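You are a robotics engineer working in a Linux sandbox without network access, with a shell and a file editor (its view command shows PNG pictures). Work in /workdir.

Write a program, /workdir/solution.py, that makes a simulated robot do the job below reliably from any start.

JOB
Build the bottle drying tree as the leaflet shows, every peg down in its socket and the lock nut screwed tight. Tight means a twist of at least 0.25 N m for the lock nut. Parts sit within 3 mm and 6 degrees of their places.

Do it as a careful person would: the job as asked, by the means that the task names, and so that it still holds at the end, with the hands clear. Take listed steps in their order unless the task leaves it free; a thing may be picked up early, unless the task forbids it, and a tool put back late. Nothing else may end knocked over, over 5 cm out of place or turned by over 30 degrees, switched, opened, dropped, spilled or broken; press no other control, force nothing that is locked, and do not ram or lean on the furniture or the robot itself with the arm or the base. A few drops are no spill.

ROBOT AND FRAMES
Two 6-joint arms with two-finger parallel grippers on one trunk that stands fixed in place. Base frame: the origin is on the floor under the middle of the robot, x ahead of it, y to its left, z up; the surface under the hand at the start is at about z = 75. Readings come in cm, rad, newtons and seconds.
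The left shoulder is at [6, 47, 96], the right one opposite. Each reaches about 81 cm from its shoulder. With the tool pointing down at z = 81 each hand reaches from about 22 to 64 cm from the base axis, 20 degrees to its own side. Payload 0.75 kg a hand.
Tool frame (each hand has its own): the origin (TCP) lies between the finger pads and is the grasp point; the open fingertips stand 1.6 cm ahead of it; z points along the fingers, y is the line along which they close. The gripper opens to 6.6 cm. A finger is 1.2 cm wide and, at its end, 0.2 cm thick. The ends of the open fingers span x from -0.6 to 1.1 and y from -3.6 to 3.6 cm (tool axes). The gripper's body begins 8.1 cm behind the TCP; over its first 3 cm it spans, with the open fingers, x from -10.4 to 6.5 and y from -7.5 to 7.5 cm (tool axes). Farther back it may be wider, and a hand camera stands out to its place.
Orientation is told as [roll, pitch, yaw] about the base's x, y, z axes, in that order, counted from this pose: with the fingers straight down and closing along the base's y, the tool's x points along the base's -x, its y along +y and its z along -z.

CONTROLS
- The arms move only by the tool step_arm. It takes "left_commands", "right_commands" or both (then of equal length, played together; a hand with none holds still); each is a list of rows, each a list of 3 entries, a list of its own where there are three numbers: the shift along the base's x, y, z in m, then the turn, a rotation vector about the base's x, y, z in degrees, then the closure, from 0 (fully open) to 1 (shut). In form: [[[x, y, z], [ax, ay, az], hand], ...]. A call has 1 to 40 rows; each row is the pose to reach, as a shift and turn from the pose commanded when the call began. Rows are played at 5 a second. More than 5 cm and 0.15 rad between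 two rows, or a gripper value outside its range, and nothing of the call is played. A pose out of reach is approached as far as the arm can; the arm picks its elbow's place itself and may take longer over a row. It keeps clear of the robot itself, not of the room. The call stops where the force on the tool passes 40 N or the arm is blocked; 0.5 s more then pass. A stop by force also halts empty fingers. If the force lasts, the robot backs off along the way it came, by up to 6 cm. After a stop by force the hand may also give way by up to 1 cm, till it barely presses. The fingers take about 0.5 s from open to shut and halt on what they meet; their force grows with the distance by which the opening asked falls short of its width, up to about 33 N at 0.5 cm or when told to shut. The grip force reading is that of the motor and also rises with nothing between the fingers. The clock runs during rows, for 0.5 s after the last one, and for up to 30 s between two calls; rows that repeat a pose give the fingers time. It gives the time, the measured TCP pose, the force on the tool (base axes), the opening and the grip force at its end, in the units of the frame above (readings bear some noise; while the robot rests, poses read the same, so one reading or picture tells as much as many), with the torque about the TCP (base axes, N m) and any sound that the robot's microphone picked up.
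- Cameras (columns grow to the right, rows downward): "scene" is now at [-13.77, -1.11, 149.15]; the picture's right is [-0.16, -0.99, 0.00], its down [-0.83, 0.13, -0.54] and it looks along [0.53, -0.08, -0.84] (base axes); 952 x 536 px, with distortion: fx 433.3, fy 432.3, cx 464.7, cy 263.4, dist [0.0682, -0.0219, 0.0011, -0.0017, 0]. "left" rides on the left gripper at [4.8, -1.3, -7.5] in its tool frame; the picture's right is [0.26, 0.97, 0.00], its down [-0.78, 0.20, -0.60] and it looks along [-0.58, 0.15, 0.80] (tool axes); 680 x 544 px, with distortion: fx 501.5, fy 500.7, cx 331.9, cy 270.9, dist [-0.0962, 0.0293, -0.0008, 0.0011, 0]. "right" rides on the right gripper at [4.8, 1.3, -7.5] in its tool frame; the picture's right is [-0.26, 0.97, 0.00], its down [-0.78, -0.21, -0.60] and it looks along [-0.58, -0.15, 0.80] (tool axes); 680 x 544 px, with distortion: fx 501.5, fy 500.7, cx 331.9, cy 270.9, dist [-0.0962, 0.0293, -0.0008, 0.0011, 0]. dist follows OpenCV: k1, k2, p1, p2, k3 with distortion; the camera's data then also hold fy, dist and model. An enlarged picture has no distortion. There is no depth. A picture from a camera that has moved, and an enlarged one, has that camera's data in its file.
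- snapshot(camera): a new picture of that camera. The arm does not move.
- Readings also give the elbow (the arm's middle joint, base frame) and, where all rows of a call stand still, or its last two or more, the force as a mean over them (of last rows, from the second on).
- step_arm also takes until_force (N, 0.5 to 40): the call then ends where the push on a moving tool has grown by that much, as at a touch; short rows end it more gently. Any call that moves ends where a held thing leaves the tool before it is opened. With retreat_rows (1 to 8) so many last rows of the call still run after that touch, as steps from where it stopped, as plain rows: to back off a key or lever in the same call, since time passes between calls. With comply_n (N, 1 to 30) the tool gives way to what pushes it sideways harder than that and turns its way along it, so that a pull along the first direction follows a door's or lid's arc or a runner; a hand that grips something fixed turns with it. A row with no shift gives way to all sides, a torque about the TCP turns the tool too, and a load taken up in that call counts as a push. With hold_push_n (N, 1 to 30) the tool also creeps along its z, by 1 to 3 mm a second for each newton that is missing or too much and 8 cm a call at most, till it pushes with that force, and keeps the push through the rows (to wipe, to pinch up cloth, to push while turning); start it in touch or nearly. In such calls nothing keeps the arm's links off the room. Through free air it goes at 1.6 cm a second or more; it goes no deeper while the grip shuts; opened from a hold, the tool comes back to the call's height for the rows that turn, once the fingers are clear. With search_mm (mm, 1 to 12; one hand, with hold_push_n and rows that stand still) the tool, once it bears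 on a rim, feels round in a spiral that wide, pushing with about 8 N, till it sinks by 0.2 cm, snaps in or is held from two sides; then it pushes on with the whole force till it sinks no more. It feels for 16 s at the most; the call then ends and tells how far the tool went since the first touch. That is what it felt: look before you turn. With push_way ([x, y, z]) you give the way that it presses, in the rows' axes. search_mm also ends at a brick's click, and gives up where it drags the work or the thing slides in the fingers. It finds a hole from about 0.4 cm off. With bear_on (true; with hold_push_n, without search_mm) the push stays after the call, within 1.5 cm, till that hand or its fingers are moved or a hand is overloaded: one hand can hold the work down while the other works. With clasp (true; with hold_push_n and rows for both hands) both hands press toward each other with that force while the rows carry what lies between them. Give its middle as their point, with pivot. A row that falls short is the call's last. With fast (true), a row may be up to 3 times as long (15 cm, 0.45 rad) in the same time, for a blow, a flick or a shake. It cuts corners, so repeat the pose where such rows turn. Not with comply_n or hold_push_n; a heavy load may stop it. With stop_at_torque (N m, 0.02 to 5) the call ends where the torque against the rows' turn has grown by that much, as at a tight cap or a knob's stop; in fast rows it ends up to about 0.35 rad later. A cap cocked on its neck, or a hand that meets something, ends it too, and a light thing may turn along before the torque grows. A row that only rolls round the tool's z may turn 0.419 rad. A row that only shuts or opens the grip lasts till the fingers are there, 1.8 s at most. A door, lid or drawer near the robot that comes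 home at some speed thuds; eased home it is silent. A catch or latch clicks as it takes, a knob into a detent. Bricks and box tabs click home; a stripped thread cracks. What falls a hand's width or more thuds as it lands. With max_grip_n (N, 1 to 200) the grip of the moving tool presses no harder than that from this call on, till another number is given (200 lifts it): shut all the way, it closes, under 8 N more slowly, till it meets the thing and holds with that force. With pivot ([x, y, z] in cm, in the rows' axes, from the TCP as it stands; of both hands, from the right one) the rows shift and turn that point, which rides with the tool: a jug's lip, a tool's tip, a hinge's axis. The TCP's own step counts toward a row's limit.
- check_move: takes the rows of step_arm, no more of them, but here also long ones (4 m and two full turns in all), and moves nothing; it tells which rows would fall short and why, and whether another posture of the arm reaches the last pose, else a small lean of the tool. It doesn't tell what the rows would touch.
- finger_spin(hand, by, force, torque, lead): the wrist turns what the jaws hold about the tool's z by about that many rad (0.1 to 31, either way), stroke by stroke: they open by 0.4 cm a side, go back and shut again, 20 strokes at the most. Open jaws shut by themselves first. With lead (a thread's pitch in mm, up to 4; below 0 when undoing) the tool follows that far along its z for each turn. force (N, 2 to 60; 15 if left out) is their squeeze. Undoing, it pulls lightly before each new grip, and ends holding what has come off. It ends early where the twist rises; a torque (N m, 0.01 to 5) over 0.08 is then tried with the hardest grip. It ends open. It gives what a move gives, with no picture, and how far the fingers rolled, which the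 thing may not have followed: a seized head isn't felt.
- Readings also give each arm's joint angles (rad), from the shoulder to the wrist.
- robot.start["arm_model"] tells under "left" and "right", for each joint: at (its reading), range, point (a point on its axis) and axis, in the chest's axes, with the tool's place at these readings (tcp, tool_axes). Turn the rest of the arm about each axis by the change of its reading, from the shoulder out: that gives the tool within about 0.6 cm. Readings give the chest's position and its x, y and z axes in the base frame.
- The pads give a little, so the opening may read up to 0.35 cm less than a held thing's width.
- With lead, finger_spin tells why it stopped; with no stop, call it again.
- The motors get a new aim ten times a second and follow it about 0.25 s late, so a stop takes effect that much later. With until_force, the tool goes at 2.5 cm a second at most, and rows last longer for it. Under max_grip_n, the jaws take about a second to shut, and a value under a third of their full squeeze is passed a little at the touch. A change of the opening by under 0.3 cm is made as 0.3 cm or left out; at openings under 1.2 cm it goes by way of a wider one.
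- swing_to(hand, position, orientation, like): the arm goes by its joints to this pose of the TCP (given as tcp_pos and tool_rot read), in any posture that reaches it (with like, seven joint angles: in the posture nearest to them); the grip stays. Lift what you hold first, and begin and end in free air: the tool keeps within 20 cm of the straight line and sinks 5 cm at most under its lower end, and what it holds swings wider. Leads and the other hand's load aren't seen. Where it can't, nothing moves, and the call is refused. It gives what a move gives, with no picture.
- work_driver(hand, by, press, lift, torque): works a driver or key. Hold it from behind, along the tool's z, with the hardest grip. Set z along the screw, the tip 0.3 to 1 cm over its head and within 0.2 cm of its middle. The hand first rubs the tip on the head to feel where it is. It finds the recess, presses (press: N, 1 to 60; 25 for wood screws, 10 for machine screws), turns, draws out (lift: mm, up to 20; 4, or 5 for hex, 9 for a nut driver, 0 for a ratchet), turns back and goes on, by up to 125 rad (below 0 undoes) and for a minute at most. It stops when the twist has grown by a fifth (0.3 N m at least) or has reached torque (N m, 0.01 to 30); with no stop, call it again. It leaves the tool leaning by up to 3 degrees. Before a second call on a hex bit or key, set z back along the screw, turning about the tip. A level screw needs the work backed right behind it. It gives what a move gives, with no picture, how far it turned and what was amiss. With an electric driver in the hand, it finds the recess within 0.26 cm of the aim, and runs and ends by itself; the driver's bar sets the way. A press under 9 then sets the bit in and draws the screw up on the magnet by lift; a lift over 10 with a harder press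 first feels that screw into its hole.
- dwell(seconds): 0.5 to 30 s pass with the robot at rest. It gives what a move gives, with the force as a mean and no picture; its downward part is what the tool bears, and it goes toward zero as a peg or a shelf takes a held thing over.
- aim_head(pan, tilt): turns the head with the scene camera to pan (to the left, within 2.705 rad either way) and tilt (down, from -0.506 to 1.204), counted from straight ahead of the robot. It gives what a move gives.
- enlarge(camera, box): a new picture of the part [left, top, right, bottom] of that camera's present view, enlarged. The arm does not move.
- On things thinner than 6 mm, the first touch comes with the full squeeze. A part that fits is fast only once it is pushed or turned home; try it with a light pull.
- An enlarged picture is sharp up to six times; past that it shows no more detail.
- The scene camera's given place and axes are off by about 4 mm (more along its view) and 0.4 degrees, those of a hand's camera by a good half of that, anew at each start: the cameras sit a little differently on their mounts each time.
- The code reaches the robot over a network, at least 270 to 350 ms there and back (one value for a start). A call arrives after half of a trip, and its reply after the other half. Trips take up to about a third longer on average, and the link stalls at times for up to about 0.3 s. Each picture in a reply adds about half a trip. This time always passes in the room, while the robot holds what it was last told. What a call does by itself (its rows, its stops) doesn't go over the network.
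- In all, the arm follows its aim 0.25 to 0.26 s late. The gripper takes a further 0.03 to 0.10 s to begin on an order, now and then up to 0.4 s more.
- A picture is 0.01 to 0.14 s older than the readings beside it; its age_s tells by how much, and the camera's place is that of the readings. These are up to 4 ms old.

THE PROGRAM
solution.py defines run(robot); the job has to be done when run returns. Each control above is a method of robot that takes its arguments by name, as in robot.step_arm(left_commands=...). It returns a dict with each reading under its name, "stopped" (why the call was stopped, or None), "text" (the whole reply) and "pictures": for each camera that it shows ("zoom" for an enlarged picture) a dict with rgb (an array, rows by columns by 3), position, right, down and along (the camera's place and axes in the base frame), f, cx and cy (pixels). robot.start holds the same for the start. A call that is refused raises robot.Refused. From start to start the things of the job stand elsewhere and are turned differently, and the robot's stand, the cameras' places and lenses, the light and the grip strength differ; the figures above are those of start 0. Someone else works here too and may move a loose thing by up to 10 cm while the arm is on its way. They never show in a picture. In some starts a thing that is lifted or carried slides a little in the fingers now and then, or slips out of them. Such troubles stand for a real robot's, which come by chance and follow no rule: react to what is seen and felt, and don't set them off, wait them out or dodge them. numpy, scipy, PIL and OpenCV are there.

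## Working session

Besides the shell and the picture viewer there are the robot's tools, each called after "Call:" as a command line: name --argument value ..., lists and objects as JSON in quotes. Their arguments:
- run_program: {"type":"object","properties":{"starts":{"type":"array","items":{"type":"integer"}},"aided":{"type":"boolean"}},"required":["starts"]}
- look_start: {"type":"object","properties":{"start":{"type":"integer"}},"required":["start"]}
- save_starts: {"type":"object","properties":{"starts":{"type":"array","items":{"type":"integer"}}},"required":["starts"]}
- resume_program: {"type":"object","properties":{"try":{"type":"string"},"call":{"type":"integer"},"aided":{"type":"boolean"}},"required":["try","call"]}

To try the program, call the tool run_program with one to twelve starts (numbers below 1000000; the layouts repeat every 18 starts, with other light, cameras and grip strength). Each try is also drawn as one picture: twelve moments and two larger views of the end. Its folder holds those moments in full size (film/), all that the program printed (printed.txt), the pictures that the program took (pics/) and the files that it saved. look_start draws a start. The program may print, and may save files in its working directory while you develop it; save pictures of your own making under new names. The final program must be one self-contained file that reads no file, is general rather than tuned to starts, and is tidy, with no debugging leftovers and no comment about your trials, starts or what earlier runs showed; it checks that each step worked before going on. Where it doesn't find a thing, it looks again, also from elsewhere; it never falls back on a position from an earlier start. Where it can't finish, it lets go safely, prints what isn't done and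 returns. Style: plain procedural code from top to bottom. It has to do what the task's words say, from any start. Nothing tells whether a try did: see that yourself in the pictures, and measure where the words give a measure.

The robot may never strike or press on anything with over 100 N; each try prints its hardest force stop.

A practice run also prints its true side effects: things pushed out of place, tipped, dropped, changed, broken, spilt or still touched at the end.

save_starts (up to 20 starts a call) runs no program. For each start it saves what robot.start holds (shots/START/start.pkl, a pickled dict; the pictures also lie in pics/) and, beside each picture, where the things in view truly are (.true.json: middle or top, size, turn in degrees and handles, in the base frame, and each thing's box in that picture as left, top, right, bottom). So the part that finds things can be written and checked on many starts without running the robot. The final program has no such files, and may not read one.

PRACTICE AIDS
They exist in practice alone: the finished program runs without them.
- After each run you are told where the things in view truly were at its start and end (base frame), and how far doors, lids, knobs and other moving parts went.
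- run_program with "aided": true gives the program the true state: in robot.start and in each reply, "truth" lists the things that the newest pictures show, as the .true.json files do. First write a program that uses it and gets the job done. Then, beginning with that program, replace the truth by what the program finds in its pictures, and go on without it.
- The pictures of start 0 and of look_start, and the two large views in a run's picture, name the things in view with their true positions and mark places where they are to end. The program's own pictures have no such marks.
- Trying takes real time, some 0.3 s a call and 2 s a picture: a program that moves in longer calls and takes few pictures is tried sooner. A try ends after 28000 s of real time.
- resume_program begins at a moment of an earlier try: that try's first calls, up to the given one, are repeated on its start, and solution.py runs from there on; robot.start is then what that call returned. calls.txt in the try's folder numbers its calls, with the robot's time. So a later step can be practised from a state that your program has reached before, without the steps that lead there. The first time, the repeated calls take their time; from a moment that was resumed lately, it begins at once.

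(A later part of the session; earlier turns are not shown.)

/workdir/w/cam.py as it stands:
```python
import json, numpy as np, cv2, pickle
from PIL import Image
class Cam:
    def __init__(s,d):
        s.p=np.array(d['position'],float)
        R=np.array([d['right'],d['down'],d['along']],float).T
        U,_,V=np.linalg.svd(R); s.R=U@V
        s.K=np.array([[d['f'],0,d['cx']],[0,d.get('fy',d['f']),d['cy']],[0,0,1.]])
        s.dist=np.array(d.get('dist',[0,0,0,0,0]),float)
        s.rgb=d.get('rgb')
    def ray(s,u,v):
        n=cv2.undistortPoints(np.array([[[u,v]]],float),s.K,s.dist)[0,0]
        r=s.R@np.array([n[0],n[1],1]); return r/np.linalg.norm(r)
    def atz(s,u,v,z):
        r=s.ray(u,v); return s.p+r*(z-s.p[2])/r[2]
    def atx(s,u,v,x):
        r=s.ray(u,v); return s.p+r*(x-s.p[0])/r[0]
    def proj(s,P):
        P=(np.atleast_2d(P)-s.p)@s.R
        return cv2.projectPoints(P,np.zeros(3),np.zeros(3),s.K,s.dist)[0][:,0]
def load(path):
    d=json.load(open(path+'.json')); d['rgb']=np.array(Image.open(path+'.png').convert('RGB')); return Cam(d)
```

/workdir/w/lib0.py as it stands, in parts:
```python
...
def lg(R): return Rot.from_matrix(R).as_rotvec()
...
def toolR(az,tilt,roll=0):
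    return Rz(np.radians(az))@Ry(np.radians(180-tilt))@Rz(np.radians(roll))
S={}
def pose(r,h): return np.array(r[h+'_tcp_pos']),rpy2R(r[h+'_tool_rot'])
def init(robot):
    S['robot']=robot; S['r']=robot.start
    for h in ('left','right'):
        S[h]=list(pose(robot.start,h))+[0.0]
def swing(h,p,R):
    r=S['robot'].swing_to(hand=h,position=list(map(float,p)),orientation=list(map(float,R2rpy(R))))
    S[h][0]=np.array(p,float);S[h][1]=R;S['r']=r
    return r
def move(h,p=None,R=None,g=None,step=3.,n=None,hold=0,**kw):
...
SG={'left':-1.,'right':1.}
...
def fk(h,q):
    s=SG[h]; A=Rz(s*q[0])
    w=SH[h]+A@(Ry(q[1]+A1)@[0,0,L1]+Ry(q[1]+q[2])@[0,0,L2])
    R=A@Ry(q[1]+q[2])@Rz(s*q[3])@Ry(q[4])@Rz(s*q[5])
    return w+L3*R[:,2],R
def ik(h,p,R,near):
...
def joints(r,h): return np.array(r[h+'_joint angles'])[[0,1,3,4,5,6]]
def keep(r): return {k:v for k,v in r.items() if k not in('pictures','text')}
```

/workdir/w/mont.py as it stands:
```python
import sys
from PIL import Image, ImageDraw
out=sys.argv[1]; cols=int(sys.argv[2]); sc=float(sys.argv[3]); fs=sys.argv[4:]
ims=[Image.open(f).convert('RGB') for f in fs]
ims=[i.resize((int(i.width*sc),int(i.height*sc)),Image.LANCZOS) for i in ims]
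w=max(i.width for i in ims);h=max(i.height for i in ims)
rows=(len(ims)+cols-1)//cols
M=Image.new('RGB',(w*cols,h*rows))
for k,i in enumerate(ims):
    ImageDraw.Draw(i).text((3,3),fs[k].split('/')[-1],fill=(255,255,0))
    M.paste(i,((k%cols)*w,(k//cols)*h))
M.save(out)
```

Call:
run_program --starts '[0,1,4]'

```text
start 0: the program ran to its end; ended at 106 s after 97 calls; force stops 0; side effects: none; picture: runs/005_start0/film.png
truly, at the start (base frame, cm): spacer ring middle [36.2, -35.2, 77.2], turned -86.0 degrees; peg hub middle [52.6, -30.1, 78.5], turned -17.0 degrees; long peg middle [49.0, 24.2, 81.9], turned -90.0 degrees; long peg middle [49.0, 19.8, 81.9], turned -90.0 degrees; long peg middle [49.0, 15.4, 81.9], turned -90.0 degrees; long peg middle [49.0, 11.0, 81.9], turned -90.0 degrees; spacer ring middle [28.9, -36.9, 77.2], turned -143.0 degrees; peg hub middle [50.6, -50.6, 77.7], turned -110.0 degrees; long peg middle [54.5, 24.2, 81.9], turned -90.0 degrees; long peg middle [54.5, 19.8, 81.9], turned -90.0 degrees; long peg middle [54.5, 15.4, 81.9], turned -90.0 degrees; long peg middle [54.5, 11.0, 81.9], turned -90.0 degrees; spacer ring middle [62.6, -36.7, 77.2], turned -103.0 degrees; peg hub middle [34.1, -50.8, 77.7], turned 116.0 degrees; short peg middle [39.5, 24.2, 80.2], turned -90.0 degrees; short peg middle [39.5, 19.8, 80.2], turned -90.0 degrees
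truly, at the end (base frame, cm): spacer ring middle [36.2, -35.2, 77.2], turned -86.0 degrees; peg hub middle [52.6, -30.1, 78.5], turned -17.0 degrees; long peg middle [49.0, 24.2, 81.9], turned -90.0 degrees; long peg middle [49.0, 19.8, 81.9], turned -90.0 degrees; long peg middle [49.0, 15.4, 81.9], turned -90.0 degrees; long peg middle [49.0, 11.0, 81.9], turned -90.0 degrees; spacer ring middle [28.9, -36.9, 77.2], turned -143.0 degrees; peg hub middle [50.6, -50.6, 77.7], turned -110.0 degrees; long peg middle [54.5, 24.2, 81.9], turned -90.0 degrees; long peg middle [54.5, 19.8, 81.9], turned -90.0 degrees; long peg middle [54.5, 15.4, 81.9], turned -90.0 degrees; long peg middle [54.5, 11.0, 81.9], turned -90.0 degrees; spacer ring middle [62.6, -36.7, 77.2], turned -103.0 degrees; peg hub middle [34.1, -50.8, 77.7], turned 116.0 degrees; short peg middle [39.5, 24.2, 80.2], turned -90.0 degrees; short peg middle [39.5, 19.8, 80.2], turned -90.0 degrees
real 142.8871717453003

start 1: the program ran to its end; ended at 110 s after 97 calls; force stops 0; side effects: none; picture: runs/005_start1/film.png
truly, at the start (base frame, cm): spacer ring middle [31.1, -12.2, 77.2], turned -19.0 degrees; peg hub middle [54.0, -24.8, 78.5], turned -90.0 degrees; long peg middle [49.0, 29.2, 81.9], turned -90.0 degrees; long peg middle [49.0, 24.8, 81.9], turned -90.0 degrees; long peg middle [49.0, 20.4, 81.9], turned -90.0 degrees; long peg middle [49.0, 16.0, 81.9], turned -90.0 degrees; spacer ring middle [45.5, -25.6, 77.2], turned -110.0 degrees; peg hub middle [52.8, -40.6, 78.5], turned -134.0 degrees; long peg middle [54.5, 29.2, 81.9], turned -90.0 degrees; long peg middle [54.5, 24.8, 81.9], turned -90.0 degrees; long peg middle [54.5, 20.4, 81.9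], turned -90.0 degrees; long peg middle [54.5, 16.0, 81.9], turned -90.0 degrees; spacer ring middle [30.2, -31.5, 77.2], turned 123.0 degrees; peg hub middle [36.7, -42.2, 78.5], turned 93.0 degrees; short peg middle [39.5, 29.2, 80.2], turned -90.0 degrees; short peg middle [39.5, 24.8, 80.2], turned -90.0 degrees
truly, at the end (base frame, cm): spacer ring middle [31.1, -12.2, 77.2], turned -19.0 degrees; peg hub middle [54.0, -24.8, 78.5], turned -90.0 degrees; long peg middle [49.0, 29.2, 81.9], turned -90.0 degrees; long peg middle [49.0, 24.8, 81.9], turned -90.0 degrees; long peg middle [49.0, 20.4, 81.9], turned -90.0 degrees; long peg middle [49.0, 16.0, 81.9], turned -90.0 degrees; spacer ring middle [45.5, -25.6, 77.2], turned -110.0 degrees; peg hub middle [52.8, -40.6, 78.5], turned -134.0 degrees; long peg middle [54.5, 29.2, 81.9], turned -90.0 degrees; long peg middle [54.5, 24.8, 81.9], turned -90.0 degrees; long peg middle [54.5, 20.4, 81.9], turned -90.0 degrees; long peg middle [54.5, 16.0, 81.9], turned -90.0 degrees; spacer ring middle [30.2, -31.5, 77.2], turned 123.0 degrees; peg hub middle [36.7, -42.2, 78.5], turned 93.0 degrees; short peg middle [39.5, 29.2, 80.2], turned -90.0 degrees; short peg middle [39.5, 24.8, 80.2], turned -90.0 degrees
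real 147.2885570526123

start 4: the program ran to its end; ended at 110 s after 97 calls; force stops 0; side effects: none; picture: runs/005_start4/film.png
truly, at the start (base frame, cm): spacer ring middle [52.1, -42.7, 77.2], turned -14.0 degrees; peg hub middle [54.0, -24.8, 78.5], turned -90.0 degrees; long peg middle [49.0, 29.2, 81.9], turned -90.0 degrees; long peg middle [49.0, 24.8, 81.9], turned -90.0 degrees; long peg middle [49.0, 20.4, 81.9], turned -90.0 degrees; long peg middle [49.0, 16.0, 81.9], turned -90.0 degrees; spacer ring middle [28.6, -32.1, 77.2], turned 63.0 degrees; peg hub middle [41.2, -31.5, 78.5], turned 174.0 degrees; long peg middle [54.5, 29.2, 81.9], turned -90.0 degrees; long peg middle [54.5, 24.8, 81.9], turned -90.0 degrees; long peg middle [54.5, 20.4, 81.9], turned -90.0 degrees; long peg middle [54.5, 16.0, 81.9], turned -90.0 degrees; spacer ring middle [45.6, -41.5, 77.2], turned 40.0 degrees; peg hub middle [35.0, -43.0, 78.5], turned -16.0 degrees; short peg middle [39.5, 29.2, 80.2], turned -90.0 degrees; short peg middle [39.5, 24.8, 80.2], turned -90.0 degrees
truly, at the end (base frame, cm): spacer ring middle [52.1, -42.7, 77.2], turned -14.0 degrees; peg hub middle [54.0, -24.8, 78.5], turned -90.0 degrees; long peg middle [49.0, 29.2, 81.9], turned -90.0 degrees; long peg middle [49.0, 24.8, 81.9], turned -90.0 degrees; long peg middle [49.0, 20.4, 81.9], turned -90.0 degrees; long peg middle [49.0, 16.0, 81.9], turned -90.0 degrees; spacer ring middle [28.6, -32.1, 77.2], turned 63.0 degrees; peg hub middle [41.2, -31.5, 78.5], turned 174.0 degrees; long peg middle [54.5, 29.2, 81.9], turned -90.0 degrees; long peg middle [54.5, 24.8, 81.9], turned -90.0 degrees; long peg middle [54.5, 20.4, 81.9], turned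 -90.0 degrees; long peg middle [54.5, 16.0, 81.9], turned -90.0 degrees; spacer ring middle [45.6, -41.5, 77.2], turned 40.0 degrees; peg hub middle [35.0, -43.0, 78.5], turned -16.0 degrees; short peg middle [39.5, 29.2, 80.2], turned -90.0 degrees; short peg middle [39.5, 24.8, 80.2], turned -90.0 degrees
real 140.29530954360962
```

```bash
cd /workdir; ls -d runs/*; ls runs/*1/ ; ls
```

```text
runs/002_start1
runs/003_start0
runs/004_start0
runs/005_start0
runs/005_start1
runs/005_start4
runs/002_start1/:
pics

runs/005_start1/:
calls.txt
film
film.png
log.pkl
pics
printed.txt
solution.py
pics
runs
shots
solution.py
start0
w
```

```bash
cd /workdir && cat > w/an2.py <<'EOF'
import sys; sys.path.insert(0,'w')
exec(open('w/lib0.py').read())
from cam import *
sift=cv2.SIFT_create(4000)
allres=[]
for s,px in ((0,47),(1,47),(4,47)):
    log=pickle.load(open(f'runs/005_start{s}/log.pkl','rb'))
    ref=Cam(log[0][2]); g=cv2.cvtColor(ref.rgb,cv2.COLOR_RGB2GRAY); k0,d0=sift.detectAndCompute(g,None)
    P0=np.array([px+13.7,0,76.2]); up=np.array([np.sin(np.radians(30)),0,np.cos(np.radians(30))]); n=np.cross(up,[0,1,0])
    X=[]
    for k in k0:
        r=ref.ray(*k.pt); X.append(ref.p+r*((P0-ref.p)@n)/(r@n))
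    X=np.array(X); yc=-10.4 if s==0 else -5.4
    ok=(np.abs(X[:,1]-yc)<20.5)&(X[:,2]>77)&(X[:,2]<102)
    print('start',s)
    for e in log[1:]:
        if not e[1].startswith('pic'): continue
        h=e[0]; c=Cam(e[5]); k1,d1=sift.detectAndCompute(cv2.cvtColor(c.rgb,cv2.COLOR_RGB2GRAY),None)
        m=[a for a,b in cv2.BFMatcher().knnMatch(d1,d0,k=2) if a.distance<.8*b.distance and ok[a.trainIdx]]
        if len(m)<12: print(h,e[1],'few');continue
        O=X[[a.trainIdx for a in m]];U=np.array([k1[a.queryIdx].pt for a in m])
        okk,rvec,t,inl=cv2.solvePnPRansac(O,U,c.K,c.dist,reprojectionError=1.5,iterationsCount=2000)
        if not okk or len(inl)<15: print(h,e[1],'fail');continue
        Rc=cv2.Rodrigues(rvec)[0].T; pc=-Rc@t[:,0]
        p,R=pose(e[4],h); dR=Rc@c.R.T; pt=pc+dR@(p-c.p); q=joints(e[4],h)
        qt=ik(h,pt,dR@R,q)
        print(h[0],e[1][4:].ljust(6),len(inl),'dTCP',pt-p,'drot',np.degrees(lg(dR)),'tool',np.degrees(R.T@lg(dR)),'dq',np.degrees(qt-q) if qt is not None else None,'q',q)
EOF
python3 w/an2.py
```

```text
start 0
r swing  346 dTCP [ 0.51  0.03 -0.38] drot [-1.41  0.63  1.43] tool [ 0.21  1.15 -1.74] dq [-0.45  1.43 -1.14  0.16  0.8  -2.17] q [ 0.62 -0.17  1.8  -0.11  1.03  0.22]
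r dir1   320 dTCP [ 0.5   0.05 -0.44] drot [-1.44  0.55  1.37] tool [ 0.23  1.11 -1.72] dq [-0.43  1.34 -0.92  0.23  0.53 -2.16] q [ 0.62 -0.17  1.79 -0.11  1.01  0.21]
r dir-1  351 dTCP [ 0.48  0.05 -0.38] drot [-1.36  0.66  1.4 ] tool [ 0.21  1.17 -1.69] dq [-0.42  1.43 -1.05  0.32  0.7  -2.1 ] q [ 0.62 -0.15  1.8  -0.1   1.03  0.22]
r swing  377 dTCP [ 0.43 -0.   -0.28] drot [-1.1   0.95  1.7 ] tool [ 0.26  1.26 -1.83] dq [-0.29  1.59 -1.96  0.18  1.61 -2.17] q [ 0.62  0.25  1.28 -0.07  1.37  0.28]
r dir1   413 dTCP [ 0.41 -0.01 -0.31] drot [-1.08  0.93  1.68] tool [ 0.23  1.23 -1.82] dq [-0.39  1.54 -1.83  0.18  1.5  -2.14] q [ 0.62  0.26  1.25 -0.08  1.38  0.28]
r dir-1  346 dTCP [ 0.38 -0.03 -0.34] drot [-1.02  0.9   1.7 ] tool [ 0.29  1.18 -1.81] dq [-0.35  1.48 -1.61  0.15  1.33 -2.08] q [ 0.62  0.29  1.26 -0.07  1.39  0.28]
r swing  311 dTCP [ 0.84 -0.26 -0.36] drot [-2.03 -0.42  0.27] tool [ 1.31  0.28 -1.6 ] dq [-0.76  1.4  -1.16 -0.35  0.68 -1.61] q [ 0.77  0.05  2.27 -1.19  0.33  1.48]
r swing  140 dTCP [ 0.26  0.18 -0.43] drot [-1.32  0.85  1.28] tool [ 0.85  0.81 -1.65] dq [ 0.14  1.13 -0.46 -0.15  0.44 -1.36] q [ 0.66 -0.23  1.77 -0.22  1.36  0.68]
r swing  176 dTCP [ 0.61  0.24 -0.4 ] drot [-0.79 -0.03  1.8 ] tool [-0.65  0.68 -1.72] dq [-0.19  1.72 -1.5   0.22  0.71 -1.99] q [ 0.44 -0.01  1.65  0.39  1.03 -0.73]
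l swing  328 dTCP [-0.12  0.84  0.23] drot [-3.7   2.87  0.9 ] tool [ 3.6   1.03 -2.96] dq [-2.3  -2.23  2.49  5.   -1.5  -0.95] q [ 0.91  0.29  1.23 -0.24  1.19  0.5 ]
l dir1   331 dTCP [-0.07  0.88  0.29] drot [-3.71  2.91  0.85] tool [ 3.57  1.06 -3.02] dq [-2.33 -2.19  2.2   5.06 -1.39 -0.96] q [ 0.91  0.29  1.22 -0.25  1.18  0.51]
l dir-1  349 dTCP [-0.11  0.88  0.25] drot [-3.76  2.85  1.02] tool [ 3.65  1.03 -2.98] dq [-2.27 -2.37  2.78  4.9  -1.81 -0.77] q [ 0.92  0.32  1.23 -0.24  1.19  0.52]
l swing  276 dTCP [0.01 0.78 0.37] drot [-4.26  2.17  0.89] tool [ 4.21 -0.22 -2.43] dq [-2.63 -1.93  2.31  5.21 -1.49 -1.42] q [ 0.72  0.33  1.19 -0.08  1.3   0.21]
l dir1   263 dTCP [0.08 0.81 0.37] drot [-4.29  2.23  0.74] tool [ 4.28 -0.2  -2.36] dq [-2.77 -1.8   2.09  5.22 -1.44 -1.53] q [ 0.72  0.33  1.17 -0.07  1.3   0.2 ]
l dir-1  298 dTCP [0.03 0.75 0.35] drot [-4.32  2.12  1.  ] tool [ 4.3  -0.31 -2.36] dq [-2.57 -1.92  2.38  5.12 -1.77 -1.48] q [ 0.72  0.35  1.18 -0.07  1.32  0.2 ]
l swing  249 dTCP [0.31 0.97 0.42] drot [-3.52  2.69  2.29] tool [ 2.5  -0.54 -4.28] dq [-2.18 -1.93  2.22  5.04 -1.72 -1.29] q [ 0.97  0.29  1.56 -0.15  0.74  0.27]
l swing  235 dTCP [-0.22  0.61  0.32] drot [-4.05  2.76  0.79] tool [ 4.27  1.18 -2.24] dq [-3.05 -1.83  1.34  5.38 -0.87 -1.96] q [ 0.83 -0.05  1.57 -0.16  1.34  0.49]
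start 1
r swing  238 dTCP [ 0.03 -0.98  0.28] drot [4.27 0.9  0.04] tool [-3.74 -0.99  2.01] dq [-3.95 -1.91  1.87  6.46 -1.78 -4.87] q [ 0.61 -0.17  1.8  -0.11  1.02  0.21]
r dir1   226 dTCP [ 0.14 -0.98  0.33] drot [4.34 0.69 0.1 ] tool [-3.69 -1.2   2.06] dq [-4.07 -1.93  1.77  6.57 -1.96 -4.85] q [ 0.62 -0.18  1.79 -0.12  1.01  0.22]
r dir-1  207 dTCP [ 0.06 -0.94  0.27] drot [ 4.37  0.88 -0.08] tool [-3.82 -1.04  2.04] dq [-3.87 -2.01  1.96  6.22 -1.92 -4.65] q [ 0.62 -0.14  1.8  -0.1   1.02  0.21]
r swing  275 dTCP [ 0.06 -0.89  0.15] drot [4.75 1.05 0.52] tool [-4.8  -0.64  0.7 ] dq [-3.04 -2.38  3.2   5.3  -2.84 -3.43] q [ 0.62  0.26  1.28 -0.08  1.37  0.28]
r dir1   263 dTCP [ 0.08 -0.92  0.16] drot [4.73 0.99 0.63] tool [-4.78 -0.7   0.66] dq [-3.2  -2.38  3.3   5.38 -2.83 -3.57] q [ 0.62  0.26  1.25 -0.07  1.38  0.27]
r dir-1  265 dTCP [ 0.01 -0.82  0.16] drot [4.76 1.11 0.26] tool [-4.8  -0.57  0.75] dq [-3.   -2.32  3.28  5.28 -2.92 -3.19] q [ 0.63  0.29  1.28 -0.07  1.38  0.28]
r swing  190 dTCP [-0.09 -1.82 -0.25] drot [ 2.71  2.24 -2.2 ] tool [-0.9   1.25  3.85] dq [-3.37 -1.92  2.42  3.82 -3.33 -2.19] q [ 0.77  0.05  2.27 -1.21  0.32  1.5 ]
r swing  54 dTCP [-0.24 -0.51  0.03] drot [4.49 1.58 0.63] tool [-4.48  1.56  0.77] dq [-3.76 -1.99  1.48  5.61 -1.66 -3.97] q [ 0.66 -0.23  1.77 -0.22  1.37  0.67]
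r swing  149 dTCP [ 0.44 -1.26  0.81] drot [ 4.77 -0.68 -1.13] tool [-0.88 -4.48  1.9 ] dq [-3.79 -1.89  2.42  6.32 -1.59 -4.62] q [ 0.44 -0.01  1.65  0.38  1.04 -0.72]
l swing  294 dTCP [ 1.2  -0.46 -0.05] drot [ 3.77 -1.04  1.06] tool [-3.88  0.65  0.93] dq [ 0.6   4.18 -6.3  -3.39  4.61  0.25] q [ 0.91  0.29  1.23 -0.25  1.19  0.51]
l dir1   274 dTCP [ 1.15 -0.5  -0.1 ] drot [ 3.79 -1.09  1.09] tool [-3.92  0.63  1.  ] dq [ 0.62  4.13 -6.14 -3.36  4.54  0.22] q [ 0.91  0.29  1.22 -0.26  1.18  0.52]
l dir-1  301 dTCP [ 1.14 -0.5  -0.13] drot [ 3.85 -1.16  0.99] tool [-4.    0.59  0.93] dq [ 0.68  4.23 -6.26 -3.39  4.65  0.32] q [ 0.91  0.31  1.23 -0.24  1.19  0.52]
l swing  267 dTCP [ 1.13 -0.49 -0.1 ] drot [ 4.22 -0.34  0.65] tool [-3.82  1.82  0.66] dq [ 0.97  4.7  -7.38 -3.69  5.25  0.83] q [ 0.72  0.33  1.19 -0.07  1.3   0.2 ]
l dir1   287 dTCP [ 1.08 -0.56 -0.1 ] drot [ 4.27 -0.29  0.81] tool [-3.89  1.89  0.57] dq [ 1.04  4.79 -7.62 -3.78  5.55  1.14] q [ 0.72  0.33  1.17 -0.07  1.29  0.2 ]
l dir-1  295 dTCP [ 1.1  -0.55 -0.06] drot [ 4.4  -0.24  0.7 ] tool [-3.95  2.    0.5 ] dq [ 1.11  4.92 -8.03 -3.77  5.85  1.08] q [ 0.72  0.36  1.18 -0.07  1.32  0.2 ]
l swing  155 dTCP [ 1.15 -0.62 -0.44] drot [ 3.84 -1.13 -0.33] tool [-2.8   1.9   2.16] dq [ 0.3   3.53 -5.05 -3.14  4.1   0.22] q [ 0.97  0.29  1.56 -0.15  0.74  0.27]
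l swing  237 dTCP [ 1.3  -0.33  0.09] drot [ 4.22 -0.84  0.89] tool [-4.31  0.7   0.52] dq [ 0.7   3.79 -4.69 -3.72  3.58  0.87] q [ 0.83 -0.04  1.57 -0.16  1.34  0.49]
start 4
r swing  229 dTCP [-0.02 -0.   -0.82] drot [ 0.43  1.87 -2.24] tool [0.04 1.51 2.53] dq [-0.15  0.89  0.27  0.43  0.35  2.3 ] q [ 0.61 -0.17  1.8  -0.1   1.02  0.21]
r dir1   247 dTCP [-0.04 -0.02 -0.88] drot [ 0.41  1.85 -2.21] tool [0.11 1.51 2.49] dq [-0.09  0.76  0.45  0.17  0.24  2.56] q [ 0.62 -0.17  1.79 -0.11  1.01  0.2 ]
r dir-1  242 dTCP [-0.09  0.02 -0.93] drot [ 0.38  1.7  -2.38] tool [0.13 1.39 2.6 ] dq [0.01 0.81 0.57 0.16 0.08 2.76] q [ 0.62 -0.14  1.8  -0.1   1.02  0.22]
r swing  308 dTCP [-0.05 -0.08 -0.64] drot [ 0.03  1.6  -2.23] tool [-0.01  1.5   2.3 ] dq [-0.25  0.68 -0.05  0.53  0.72  2.03] q [ 0.62  0.26  1.28 -0.07  1.37  0.27]
r dir1   290 dTCP [-0.04 -0.1  -0.61] drot [ 0.01  1.69 -2.2 ] tool [0.01 1.59 2.27] dq [-0.25  0.74 -0.21  0.45  0.89  2.05] q [ 0.62  0.26  1.26 -0.07  1.37  0.27]
r dir-1  267 dTCP [-0.06 -0.08 -0.6 ] drot [-0.1  1.6 -2.3] tool [0.03 1.57 2.33] dq [-0.24  0.74 -0.29  0.52  0.94  2.05] q [ 0.63  0.29  1.27 -0.07  1.39  0.29]
r swing  218 dTCP [ 0.46 -0.35 -0.77] drot [ 0.59  0.26 -3.02] tool [1.61 0.1  2.64] dq [-0.15  1.53 -0.11 -3.57  1.08  6.37] q [ 0.77  0.05  2.27 -1.23  0.32  1.53]
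r swing  33 dTCP [-0.13  0.16 -0.74] drot [ 0.04  1.26 -2.53] tool [0.76 1.33 2.38] dq [0.2  0.79 0.4  0.13 0.33 2.85] q [ 0.66 -0.23  1.77 -0.22  1.36  0.67]
r swing  203 dTCP [ 0.02 -0.09 -0.76] drot [ 0.44  2.47 -1.41] tool [-1.18  0.84  2.49] dq [-0.48  0.75  0.22  0.86  0.65  1.39] q [ 0.44 -0.01  1.65  0.38  1.03 -0.72]
l swing  321 dTCP [-0.28 -0.5  -0.64] drot [-1.57 -0.94 -0.42] tool [ 1.1  -1.51 -0.13] dq [ 0.51 -0.96  3.17 -0.34 -3.88  1.34] q [ 0.91  0.28  1.23 -0.24  1.18  0.51]
l dir1   319 dTCP [-0.32 -0.53 -0.72] drot [-1.55 -1.08 -0.39] tool [ 1.01 -1.64 -0.14] dq [ 0.59 -1.01  3.36 -0.48 -4.03  1.47] q [ 0.91  0.29  1.21 -0.26  1.18  0.52]
l dir-1  345 dTCP [-0.28 -0.51 -0.67] drot [-1.56 -0.96 -0.38] tool [ 1.06 -1.53 -0.14] dq [ 0.6  -0.93  3.14 -0.36 -3.85  1.39] q [ 0.92  0.32  1.23 -0.24  1.19  0.52]
l swing  304 dTCP [-0.11 -0.39 -0.62] drot [-1.6  -1.15 -0.24] tool [ 0.84 -1.8  -0.05] dq [ 0.24 -1.21  3.38  0.33 -4.11  0.44] q [ 0.72  0.33  1.19 -0.07  1.3   0.2 ]
l dir1   329 dTCP [-0.19 -0.44 -0.66] drot [-1.57 -1.3  -0.17] tool [ 0.71 -1.91 -0.09] dq [ 0.39 -1.42  3.75  0.13 -4.36  0.58] q [ 0.71  0.33  1.16 -0.07  1.3   0.19]
l dir-1  348 dTCP [-0.18 -0.41 -0.63] drot [-1.57 -1.2  -0.16] tool [ 0.77 -1.82 -0.09] dq [ 0.33 -1.28  3.56  0.15 -4.19  0.6 ] q [ 0.72  0.36  1.18 -0.07  1.31  0.2 ]
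l swing  142 dTCP [-0.28 -0.49 -0.61] drot [-1.78 -0.97  0.02] tool [ 0.47 -1.94 -0.33] dq [ 0.61 -0.25  2.27 -0.97 -4.03  1.82] q [ 0.97  0.29  1.56 -0.16  0.74  0.27]
l swing  263 dTCP [-0.26 -0.59 -0.7 ] drot [-1.57 -1.17 -0.29] tool [ 1.09 -1.65 -0.08] dq [ 0.77 -0.86  2.76 -0.12 -3.65  1.19] q [ 0.83 -0.05  1.57 -0.16  1.33  0.48]
```

```bash
cd /workdir && cat > w/an3.py <<'EOF'
import sys; sys.path.insert(0,'w')
exec(open('w/lib0.py').read())
np.set_printoptions(precision=0,suppress=True,linewidth=200,formatter={'float':lambda x:'%5.0f'%x})
for s in (0,1):
    log=pickle.load(open(f'runs/005_start{s}/log.pkl','rb'))
    prev=None;pc=None;n=0
    for e in log[1:]:
        if e[1].startswith('pic'): continue
        h=e[0]; q=joints(e[4],h); qc=ik(h,e[2],e[3],q); qm=ik(h,*pose(e[4],h),q)
        if e[1]=='swing': n+=1
        if prev is not None and (n in (1,7) or e[1]=='swing' ) and (s==0 or e[1]!='rand'): print(h[0],e[1].ljust(5),'dcmd',(qc-pc)*1000,'dq',(qm-prev)*1000,'cmd-q',(qc-qm)*1000, (qm-q)*1000 if e[1]=='swing' else '')
        prev=qm;pc=qc
EOF
python3 w/an3.py
```

```text
r far   dcmd [  -30   -30   -30   -60   -60   -60] dq [  -26    -0   -32   -56   -65   -60] cmd-q [   -3   -31   -11    -1    -7    -2] 
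r back  dcmd [   30    30    30    60    60    60] dq [   25    -1    23    57    44    55] cmd-q [    2    -0    -4     2    10     3] 
r far   dcmd [   30    30    30    60    60    60] dq [   31    26    22    57    72    64] cmd-q [    0     4     3     5    -2    -1] 
r back  dcmd [  -30   -30   -30   -60   -60   -60] dq [  -26     1   -14   -51   -49   -58] cmd-q [   -4   -27   -12    -4   -13    -3] 
r rand  dcmd [    2     5     3   -26    23     9] dq [   -2    -0    -4   -24     9     4] cmd-q [    0   -22    -5    -6     1     2] 
r rand  dcmd [   -5    -1     0    32   -22     2] dq [   -5    -1     2    24   -14     2] cmd-q [   -0   -22    -6     2    -7     2] 
r rand  dcmd [   -1    -4    -8     6     0   -17] dq [    1     1    -3     3    -2    -7] cmd-q [   -2   -28   -12     6    -5    -8] 
r rand  dcmd [   -0    -1     5   -17    31    26] dq [   -4    -2     1    -4    24     6] cmd-q [    1   -27    -8    -7     2    12] 
r rand  dcmd [  -12   -10    -2    -3   -27   -16] dq [   -6    -2    -2   -12   -12     2] cmd-q [   -5   -35    -8     2   -13    -6] 
r rand  dcmd [   29     5    -2    49    11     9] dq [   20    -4     0    50    -4    -1] cmd-q [    5   -27   -10     1     1     4] 
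r rand  dcmd [  -16    -3     5   -39   -47   -27] dq [   -6    -2     0   -35   -39   -18] cmd-q [   -6   -28    -5    -2    -6    -5] 
r rand  dcmd [    3     4    -3    -0    32     4] dq [    0     0     0   -10    23     7] cmd-q [   -3   -24    -8     7     2    -9] 
r rand  dcmd [    4    11     4   -18    17     0] dq [   -0    -0     0    -7    15    -9] cmd-q [    1   -13    -4    -3     5     0] 
r rand  dcmd [    2   -12     6    16   -50     4] dq [    3    -1     4    11   -36     8] cmd-q [   -1   -24    -2     1    -9    -4] 
r rand  dcmd [   -5     8   -19   -22    36    -3] dq [   -3     0    -5   -16    26    -6] cmd-q [   -3   -16   -16    -5     1    -1] 
r rand  dcmd [    1     3    -7    27    26     3] dq [   -0    -0    -6    19    25     4] cmd-q [   -1   -13   -16     3     2    -1] 
r swing dcmd [    2   424  -513    31   332    69] dq [    0   410  -508    31   326    67] cmd-q [    1     1   -22     3     8     1] [    1    -1     2     0    -1     1]
r swing dcmd [  149  -234  1030 -1179 -1062  1235] dq [  149  -234  1010 -1147 -1053  1207] cmd-q [    1   -37     8   -28   -10    28] [   -0    -2     1    -3    -1     5]
r swing dcmd [ -118  -275  -521  1007  1055  -844] dq [ -112  -282  -496   972  1040  -806] cmd-q [   -4   -29   -16     7     5   -11] [    1    -3     2     1    -1    -0]
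r swing dcmd [ -217   251  -120   608  -340 -1399] dq [ -219   222  -120   608  -332 -1407] cmd-q [   -3    -0   -16     6    -3    -3] [   -0    -2     3     2    -3    -0]
l swing dcmd [  475   292  -420  -644   150  1248] dq [  465   297  -425  -626   158  1231] cmd-q [    7    -5   -10   -12   -11    14] [   -1    -2     2     0     0    -1]
l swing dcmd [ -200    46   -43   194   127  -295] dq [ -192    20   -35   181   115  -289] cmd-q [   -6    -3   -15     9     6   -12] [   -1    -2     3     1    -1     1]
l far   dcmd [  -30   -30   -30   -60   -60   -60] dq [  -30     0   -34   -48   -45   -64] cmd-q [   -5   -33   -11    -3    -9    -8] 
l back  dcmd [   30    30    30    60    60    60] dq [   25     1    21    48    46    54] cmd-q [   -0    -3    -1     9     5    -2] 
l far   dcmd [   30    30    30    60    60    60] dq [   25    24    40    66    52    55] cmd-q [    4     3   -12     4    13     3] 
l back  dcmd [  -30   -30   -30   -60   -60   -60] dq [  -22     1   -30   -55   -35   -51] cmd-q [   -4   -28   -12    -2   -13    -5] 
l rand  dcmd [   -3    -1    -3     1    -7    15] dq [   -4    -0    -6    -3    -9     9] cmd-q [   -3   -29    -9     2   -11     1] 
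l rand  dcmd [    1     0    -3   -12   -24    -5] dq [   -1    -1    -0    -6   -34    -5] cmd-q [   -1   -28   -13    -3    -2     1] 
l rand  dcmd [   -5    -4    10    19    22   -51] dq [   -4    -1     3    15    16   -46] cmd-q [   -2   -31    -6     1     4    -4] 
l rand  dcmd [    9     6   -18     7    -8    18] dq [    2     1    -8     9     3    10] cmd-q [    5   -26   -16    -1    -7     4] 
l rand  dcmd [   -2    -3    16   -48    63    10] dq [    1    -1    -2   -44    53    11] cmd-q [    3   -28     2    -4     3     4] 
l rand  dcmd [  -10     5    -6    39   -54    11] dq [   -3    -1     2    27   -42    15] cmd-q [   -5   -22    -6     7    -9    -0] 
l rand  dcmd [   11    -8    10   -16   -13     3] dq [    2     1    -1    -7   -10    -1] cmd-q [    4   -31     6    -2   -12     3] 
l rand  dcmd [    1     3   -15    22   -22   -22] dq [    2    -1    -4    20   -20   -17] cmd-q [    3   -27    -6     0   -14    -2] 
l rand  dcmd [   -2    -7     9   -13    66     2] dq [    1    -0     5    -6    49    -0] cmd-q [    0   -34    -2    -7     4     1] 
l rand  dcmd [   -4    10   -25    63   -40     4] dq [   -1    -0   -23    51   -29     1] cmd-q [   -3   -24    -4     5    -7     3] 
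l rand  dcmd [    9    -2     7   -49    39     6] dq [    4    -0     1   -44    33    10] cmd-q [    2   -26     2    -0    -1    -1] 
l rand  dcmd [   -7     3     9    -4   -16    -4] dq [   -5     0     1    -0    -3    -4] cmd-q [    0   -23    10    -4   -14    -2] 
l swing dcmd [  257   -78   402  -100  -577    86] dq [  254   -55   403  -100  -577    86] cmd-q [    3   -46     9    -4   -14    -1] [    0    -1     1    -1    -0     1]
l swing dcmd [ -141  -330     6    -4   611   222] dq [ -135  -344    17    -7   591   217] cmd-q [   -3   -32    -2    -1     5     4] [   -1    -3     4     0    -3    -0]
r far   dcmd [  -30   -30   -30   -60   -60   -60] dq [  -22    -2   -24   -58   -60   -47] cmd-q [   -3   -28   -20    -4    -8    -6] 
r back  dcmd [   30    30    30    60    60    60] dq [   27     0    12    45    46    58] cmd-q [    0     2    -1    11     6    -4] 
r far   dcmd [   30    30    30    60    60    60] dq [   26    31    27    66    60    48] cmd-q [    5     1     2     6     5     8] 
r back  dcmd [  -30   -30   -30   -60   -60   -60] dq [  -27     3   -19   -48   -46   -53] cmd-q [    2   -32    -9    -6    -9     1] 
r swing dcmd [    2   424  -513    31   332    69] dq [    1   410  -513    26   333    67] cmd-q [   -0     1   -19     8     5    -1] [    2    -3     2    -2    -1     1]
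r swing dcmd [  149  -234  1030 -1179 -1062  1235] dq [  149  -236  1014 -1164 -1051  1236] cmd-q [    3   -33     5   -10    -8     7] [    1    -1     2    -2    -1     2]
r swing dcmd [ -118  -275  -521  1007  1055  -844] dq [ -109  -279  -502   993  1045  -834] cmd-q [   -5   -29   -13     4     2    -4] [   -1    -3     1     0    -1     2]
r swing dcmd [ -217   251  -120   608  -340 -1399] dq [ -218   224  -121   600  -329 -1395] cmd-q [   -5    -2   -12    11   -10    -8] [   -0    -2     2     0    -1    -0]
l swing dcmd [  475   292  -420  -644   150  1248] dq [  467   295  -420  -631   148  1237] cmd-q [    3    -5   -12    -2    -8     3] [    1    -2     4    -2    -2     3]
l swing dcmd [ -200    46   -43   194   127  -295] dq [ -194    19   -31   182   116  -295] cmd-q [   -4    -4   -16     6     6    -4] [   -0    -1     2     0    -2     0]
l far   dcmd [  -30   -30   -30   -60   -60   -60] dq [  -30     0   -34   -52   -47   -59] cmd-q [   -3   -34   -12    -2    -7    -5] 
l back  dcmd [   30    30    30    60    60    60] dq [   26     1    20    50    45    56] cmd-q [    0    -5    -2     7     8    -1] 
l far   dcmd [   30    30    30    60    60    60] dq [   28    29    26    62    64    55] cmd-q [    2    -4     3     5     5     4] 
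l back  dcmd [  -30   -30   -30   -60   -60   -60] dq [  -27     1   -22   -53   -43   -56] cmd-q [   -1   -35    -6    -1   -12    -0] 
l swing dcmd [  257   -78   402  -100  -577    86] dq [  254   -60   401  -103  -573    85] cmd-q [    2   -45     6    -3   -12     2] [   -1    -2     4    -1    -3     2]
l swing dcmd [ -141  -330     6    -4   611   222] dq [ -136  -341    11    -7   593   220] cmd-q [   -2   -35     2    -1     6     4] [   -1    -2     2    -1    -2     2]
```

```bash
cd /workdir
python3 - <<'EOF'
exec(open('w/lib0.py').read())
import w.cam
from scipy.optimize import least_squares
D=[]
for s in (0,1,4):
    for e in pickle.load(open(f'runs/005_start{s}/log.pkl','rb'))[1:]:
        D.append((e[0],joints(e[4],e[0]),*pose(e[4],e[0]),np.array(e[4]['chest position'])))
def res(x):
    global L1,A1,L2,L3
    L1,A1,L2,L3=x[:4]; o=[]
    for h,q,p,R,c in D:
        pp,RR=fk(h,q); o+=list(pp+R@[x[4],x[5]*SG[h],0]-p)
    return np.array(o)
r=least_squares(res,[30.6,.197,30,20,0,0]); print(np.round(r.x,4).tolist(),r.fun.std(), np.round(r.fun.reshape(-1,3).mean(0),3).tolist())
print(np.std([np.degrees(lg(fk(h,q)[1]@R.T)) for h,q,p,R,c in D],0),np.mean([np.degrees(lg(R.T@fk(h,q)[1])) for h,q,p,R,c in D],0))
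EOF
cat > w/e3.py <<'EOF'
def zoom(robot,c,name,P,half):
    P=np.array(P)-c['position']; d=P@c['along']; u=P@c['right']/d*c['f']+c['cx']; v=P@c['down']/d*c['f']+c['cy']; k=half/d*c['f']
    H,W=c['rgb'].shape[:2]
    return robot.enlarge(camera=name,box=[int(max(0,u-k*W/H)),int(max(0,v-k)),int(min(W,u+k*W/H)),int(min(H,v+k))])
def run(robot):
    init(robot); log=[]
    swing('right',[30,-55,105],toolR(0,0))
    robot.aim_head(pan=0.1,tilt=0.75)
    c=robot.snapshot(camera='scene')['pictures']['scene']
    ctr=np.array([32,14,108.]); v=ctr-c['position']; v[1]=0; v/=np.linalg.norm(v); z=np.array([0,-1.,0])
    for x,g in ((np.cross(z,v),0),(np.cross(z,v),0.82),(-v,0),(-v,0.82)):
        R=np.c_[x,np.cross(z,x),z]
        try: swing('left',ctr+[0,-9,0],R)
        except robot.Refused as e: print(e); continue
        move('left',g=g,hold=3)
        r=zoom(robot,c,'scene',ctr,14); log.append((keep(S['r']),r['pictures']['zoom']))
        r=robot.snapshot(camera='left')
    swing('left',[30,55,105],toolR(0,0))
    h='right'
    for p,R in (([50,-30,90],toolR(20,0)),([52.5,-25.5,88],toolR(20,0)),([45,-34,84],toolR(28,45)),([45,-14,104],toolR(45,35)),([44,-14,97],toolR(45,45))):
        swing(h,p,R); r=robot.snapshot(camera=h); log.append((keep(S['r']),r['pictures'][h]))
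    pickle.dump(log,open('log.pkl','wb'))
EOF
cat w/lib0.py w/e3.py > solution.py
```

```text
[30.5818, 0.1955, 30.0121, 19.9759, -0.0103, -0.0047] 0.030520575220702062 [-0.0, -0.004, 0.0]
[0.07 0.06 0.08] [0.   0.05 0.  ]
```

Call:
run_program --starts '[0]'

```text
start 0: the program ran to its end; ended at 41 s after 30 calls; force stops 0; side effects: none; picture: runs/006_start0/film.png
truly, at the start (base frame, cm): spacer ring middle [36.2, -35.2, 77.2], turned -86.0 degrees; peg hub middle [52.6, -30.1, 78.5], turned -17.0 degrees; long peg middle [49.0, 24.2, 81.9], turned -90.0 degrees; long peg middle [49.0, 19.8, 81.9], turned -90.0 degrees; long peg middle [49.0, 15.4, 81.9], turned -90.0 degrees; long peg middle [49.0, 11.0, 81.9], turned -90.0 degrees; spacer ring middle [28.9, -36.9, 77.2], turned -143.0 degrees; peg hub middle [50.6, -50.6, 77.7], turned -110.0 degrees; long peg middle [54.5, 24.2, 81.9], turned -90.0 degrees; long peg middle [54.5, 19.8, 81.9], turned -90.0 degrees; long peg middle [54.5, 15.4, 81.9], turned -90.0 degrees; long peg middle [54.5, 11.0, 81.9], turned -90.0 degrees; spacer ring middle [62.6, -36.7, 77.2], turned -103.0 degrees; peg hub middle [34.1, -50.8, 77.7], turned 116.0 degrees; short peg middle [39.5, 24.2, 80.2], turned -90.0 degrees; short peg middle [39.5, 19.8, 80.2], turned -90.0 degrees
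truly, at the end (base frame, cm): spacer ring middle [36.2, -35.2, 77.2], turned -86.0 degrees; peg hub middle [52.6, -30.1, 78.5], turned -17.0 degrees; long peg middle [49.0, 24.2, 81.9], turned -90.0 degrees; long peg middle [49.0, 19.8, 81.9], turned -90.0 degrees; long peg middle [49.0, 15.4, 81.9], turned -90.0 degrees; long peg middle [49.0, 11.0, 81.9], turned -90.0 degrees; spacer ring middle [28.9, -36.9, 77.2], turned -143.0 degrees; peg hub middle [50.6, -50.6, 77.7], turned -110.0 degrees; long peg middle [54.5, 24.2, 81.9], turned -90.0 degrees; long peg middle [54.5, 19.8, 81.9], turned -90.0 degrees; long peg middle [54.5, 15.4, 81.9], turned -90.0 degrees; long peg middle [54.5, 11.0, 81.9], turned -90.0 degrees; spacer ring middle [62.6, -36.7, 77.2], turned -103.0 degrees; peg hub middle [34.1, -50.8, 77.7], turned 116.0 degrees; short peg middle [39.5, 24.2, 80.2], turned -90.0 degrees; short peg middle [39.5, 19.8, 80.2], turned -90.0 degrees
```

```bash
cd /workdir && d=$(ls -d runs/* | tail -1); ls $d/pics/*.png; python3 w/mont.py w/a.png 2 1 $d/pics/*zoom.png;  python3 w/mont.py w/b.png 3 1 $(ls $d/pics/*right.png | tail -5) $(ls $d/pics/*left.png | tail -1)
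```

```text
runs/006_start0/pics/000_left.png
runs/006_start0/pics/000_right.png
runs/006_start0/pics/000_scene.png
runs/006_start0/pics/003_scene.png
runs/006_start0/pics/007_zoom.png
runs/006_start0/pics/008_left.png
runs/006_start0/pics/011_zoom.png
runs/006_start0/pics/012_left.png
runs/006_start0/pics/016_zoom.png
runs/006_start0/pics/017_left.png
runs/006_start0/pics/021_zoom.png
runs/006_start0/pics/022_left.png
runs/006_start0/pics/026_right.png
runs/006_start0/pics/028_right.png
runs/006_start0/pics/031_right.png
runs/006_start0/pics/033_right.png
runs/006_start0/pics/036_right.png
```

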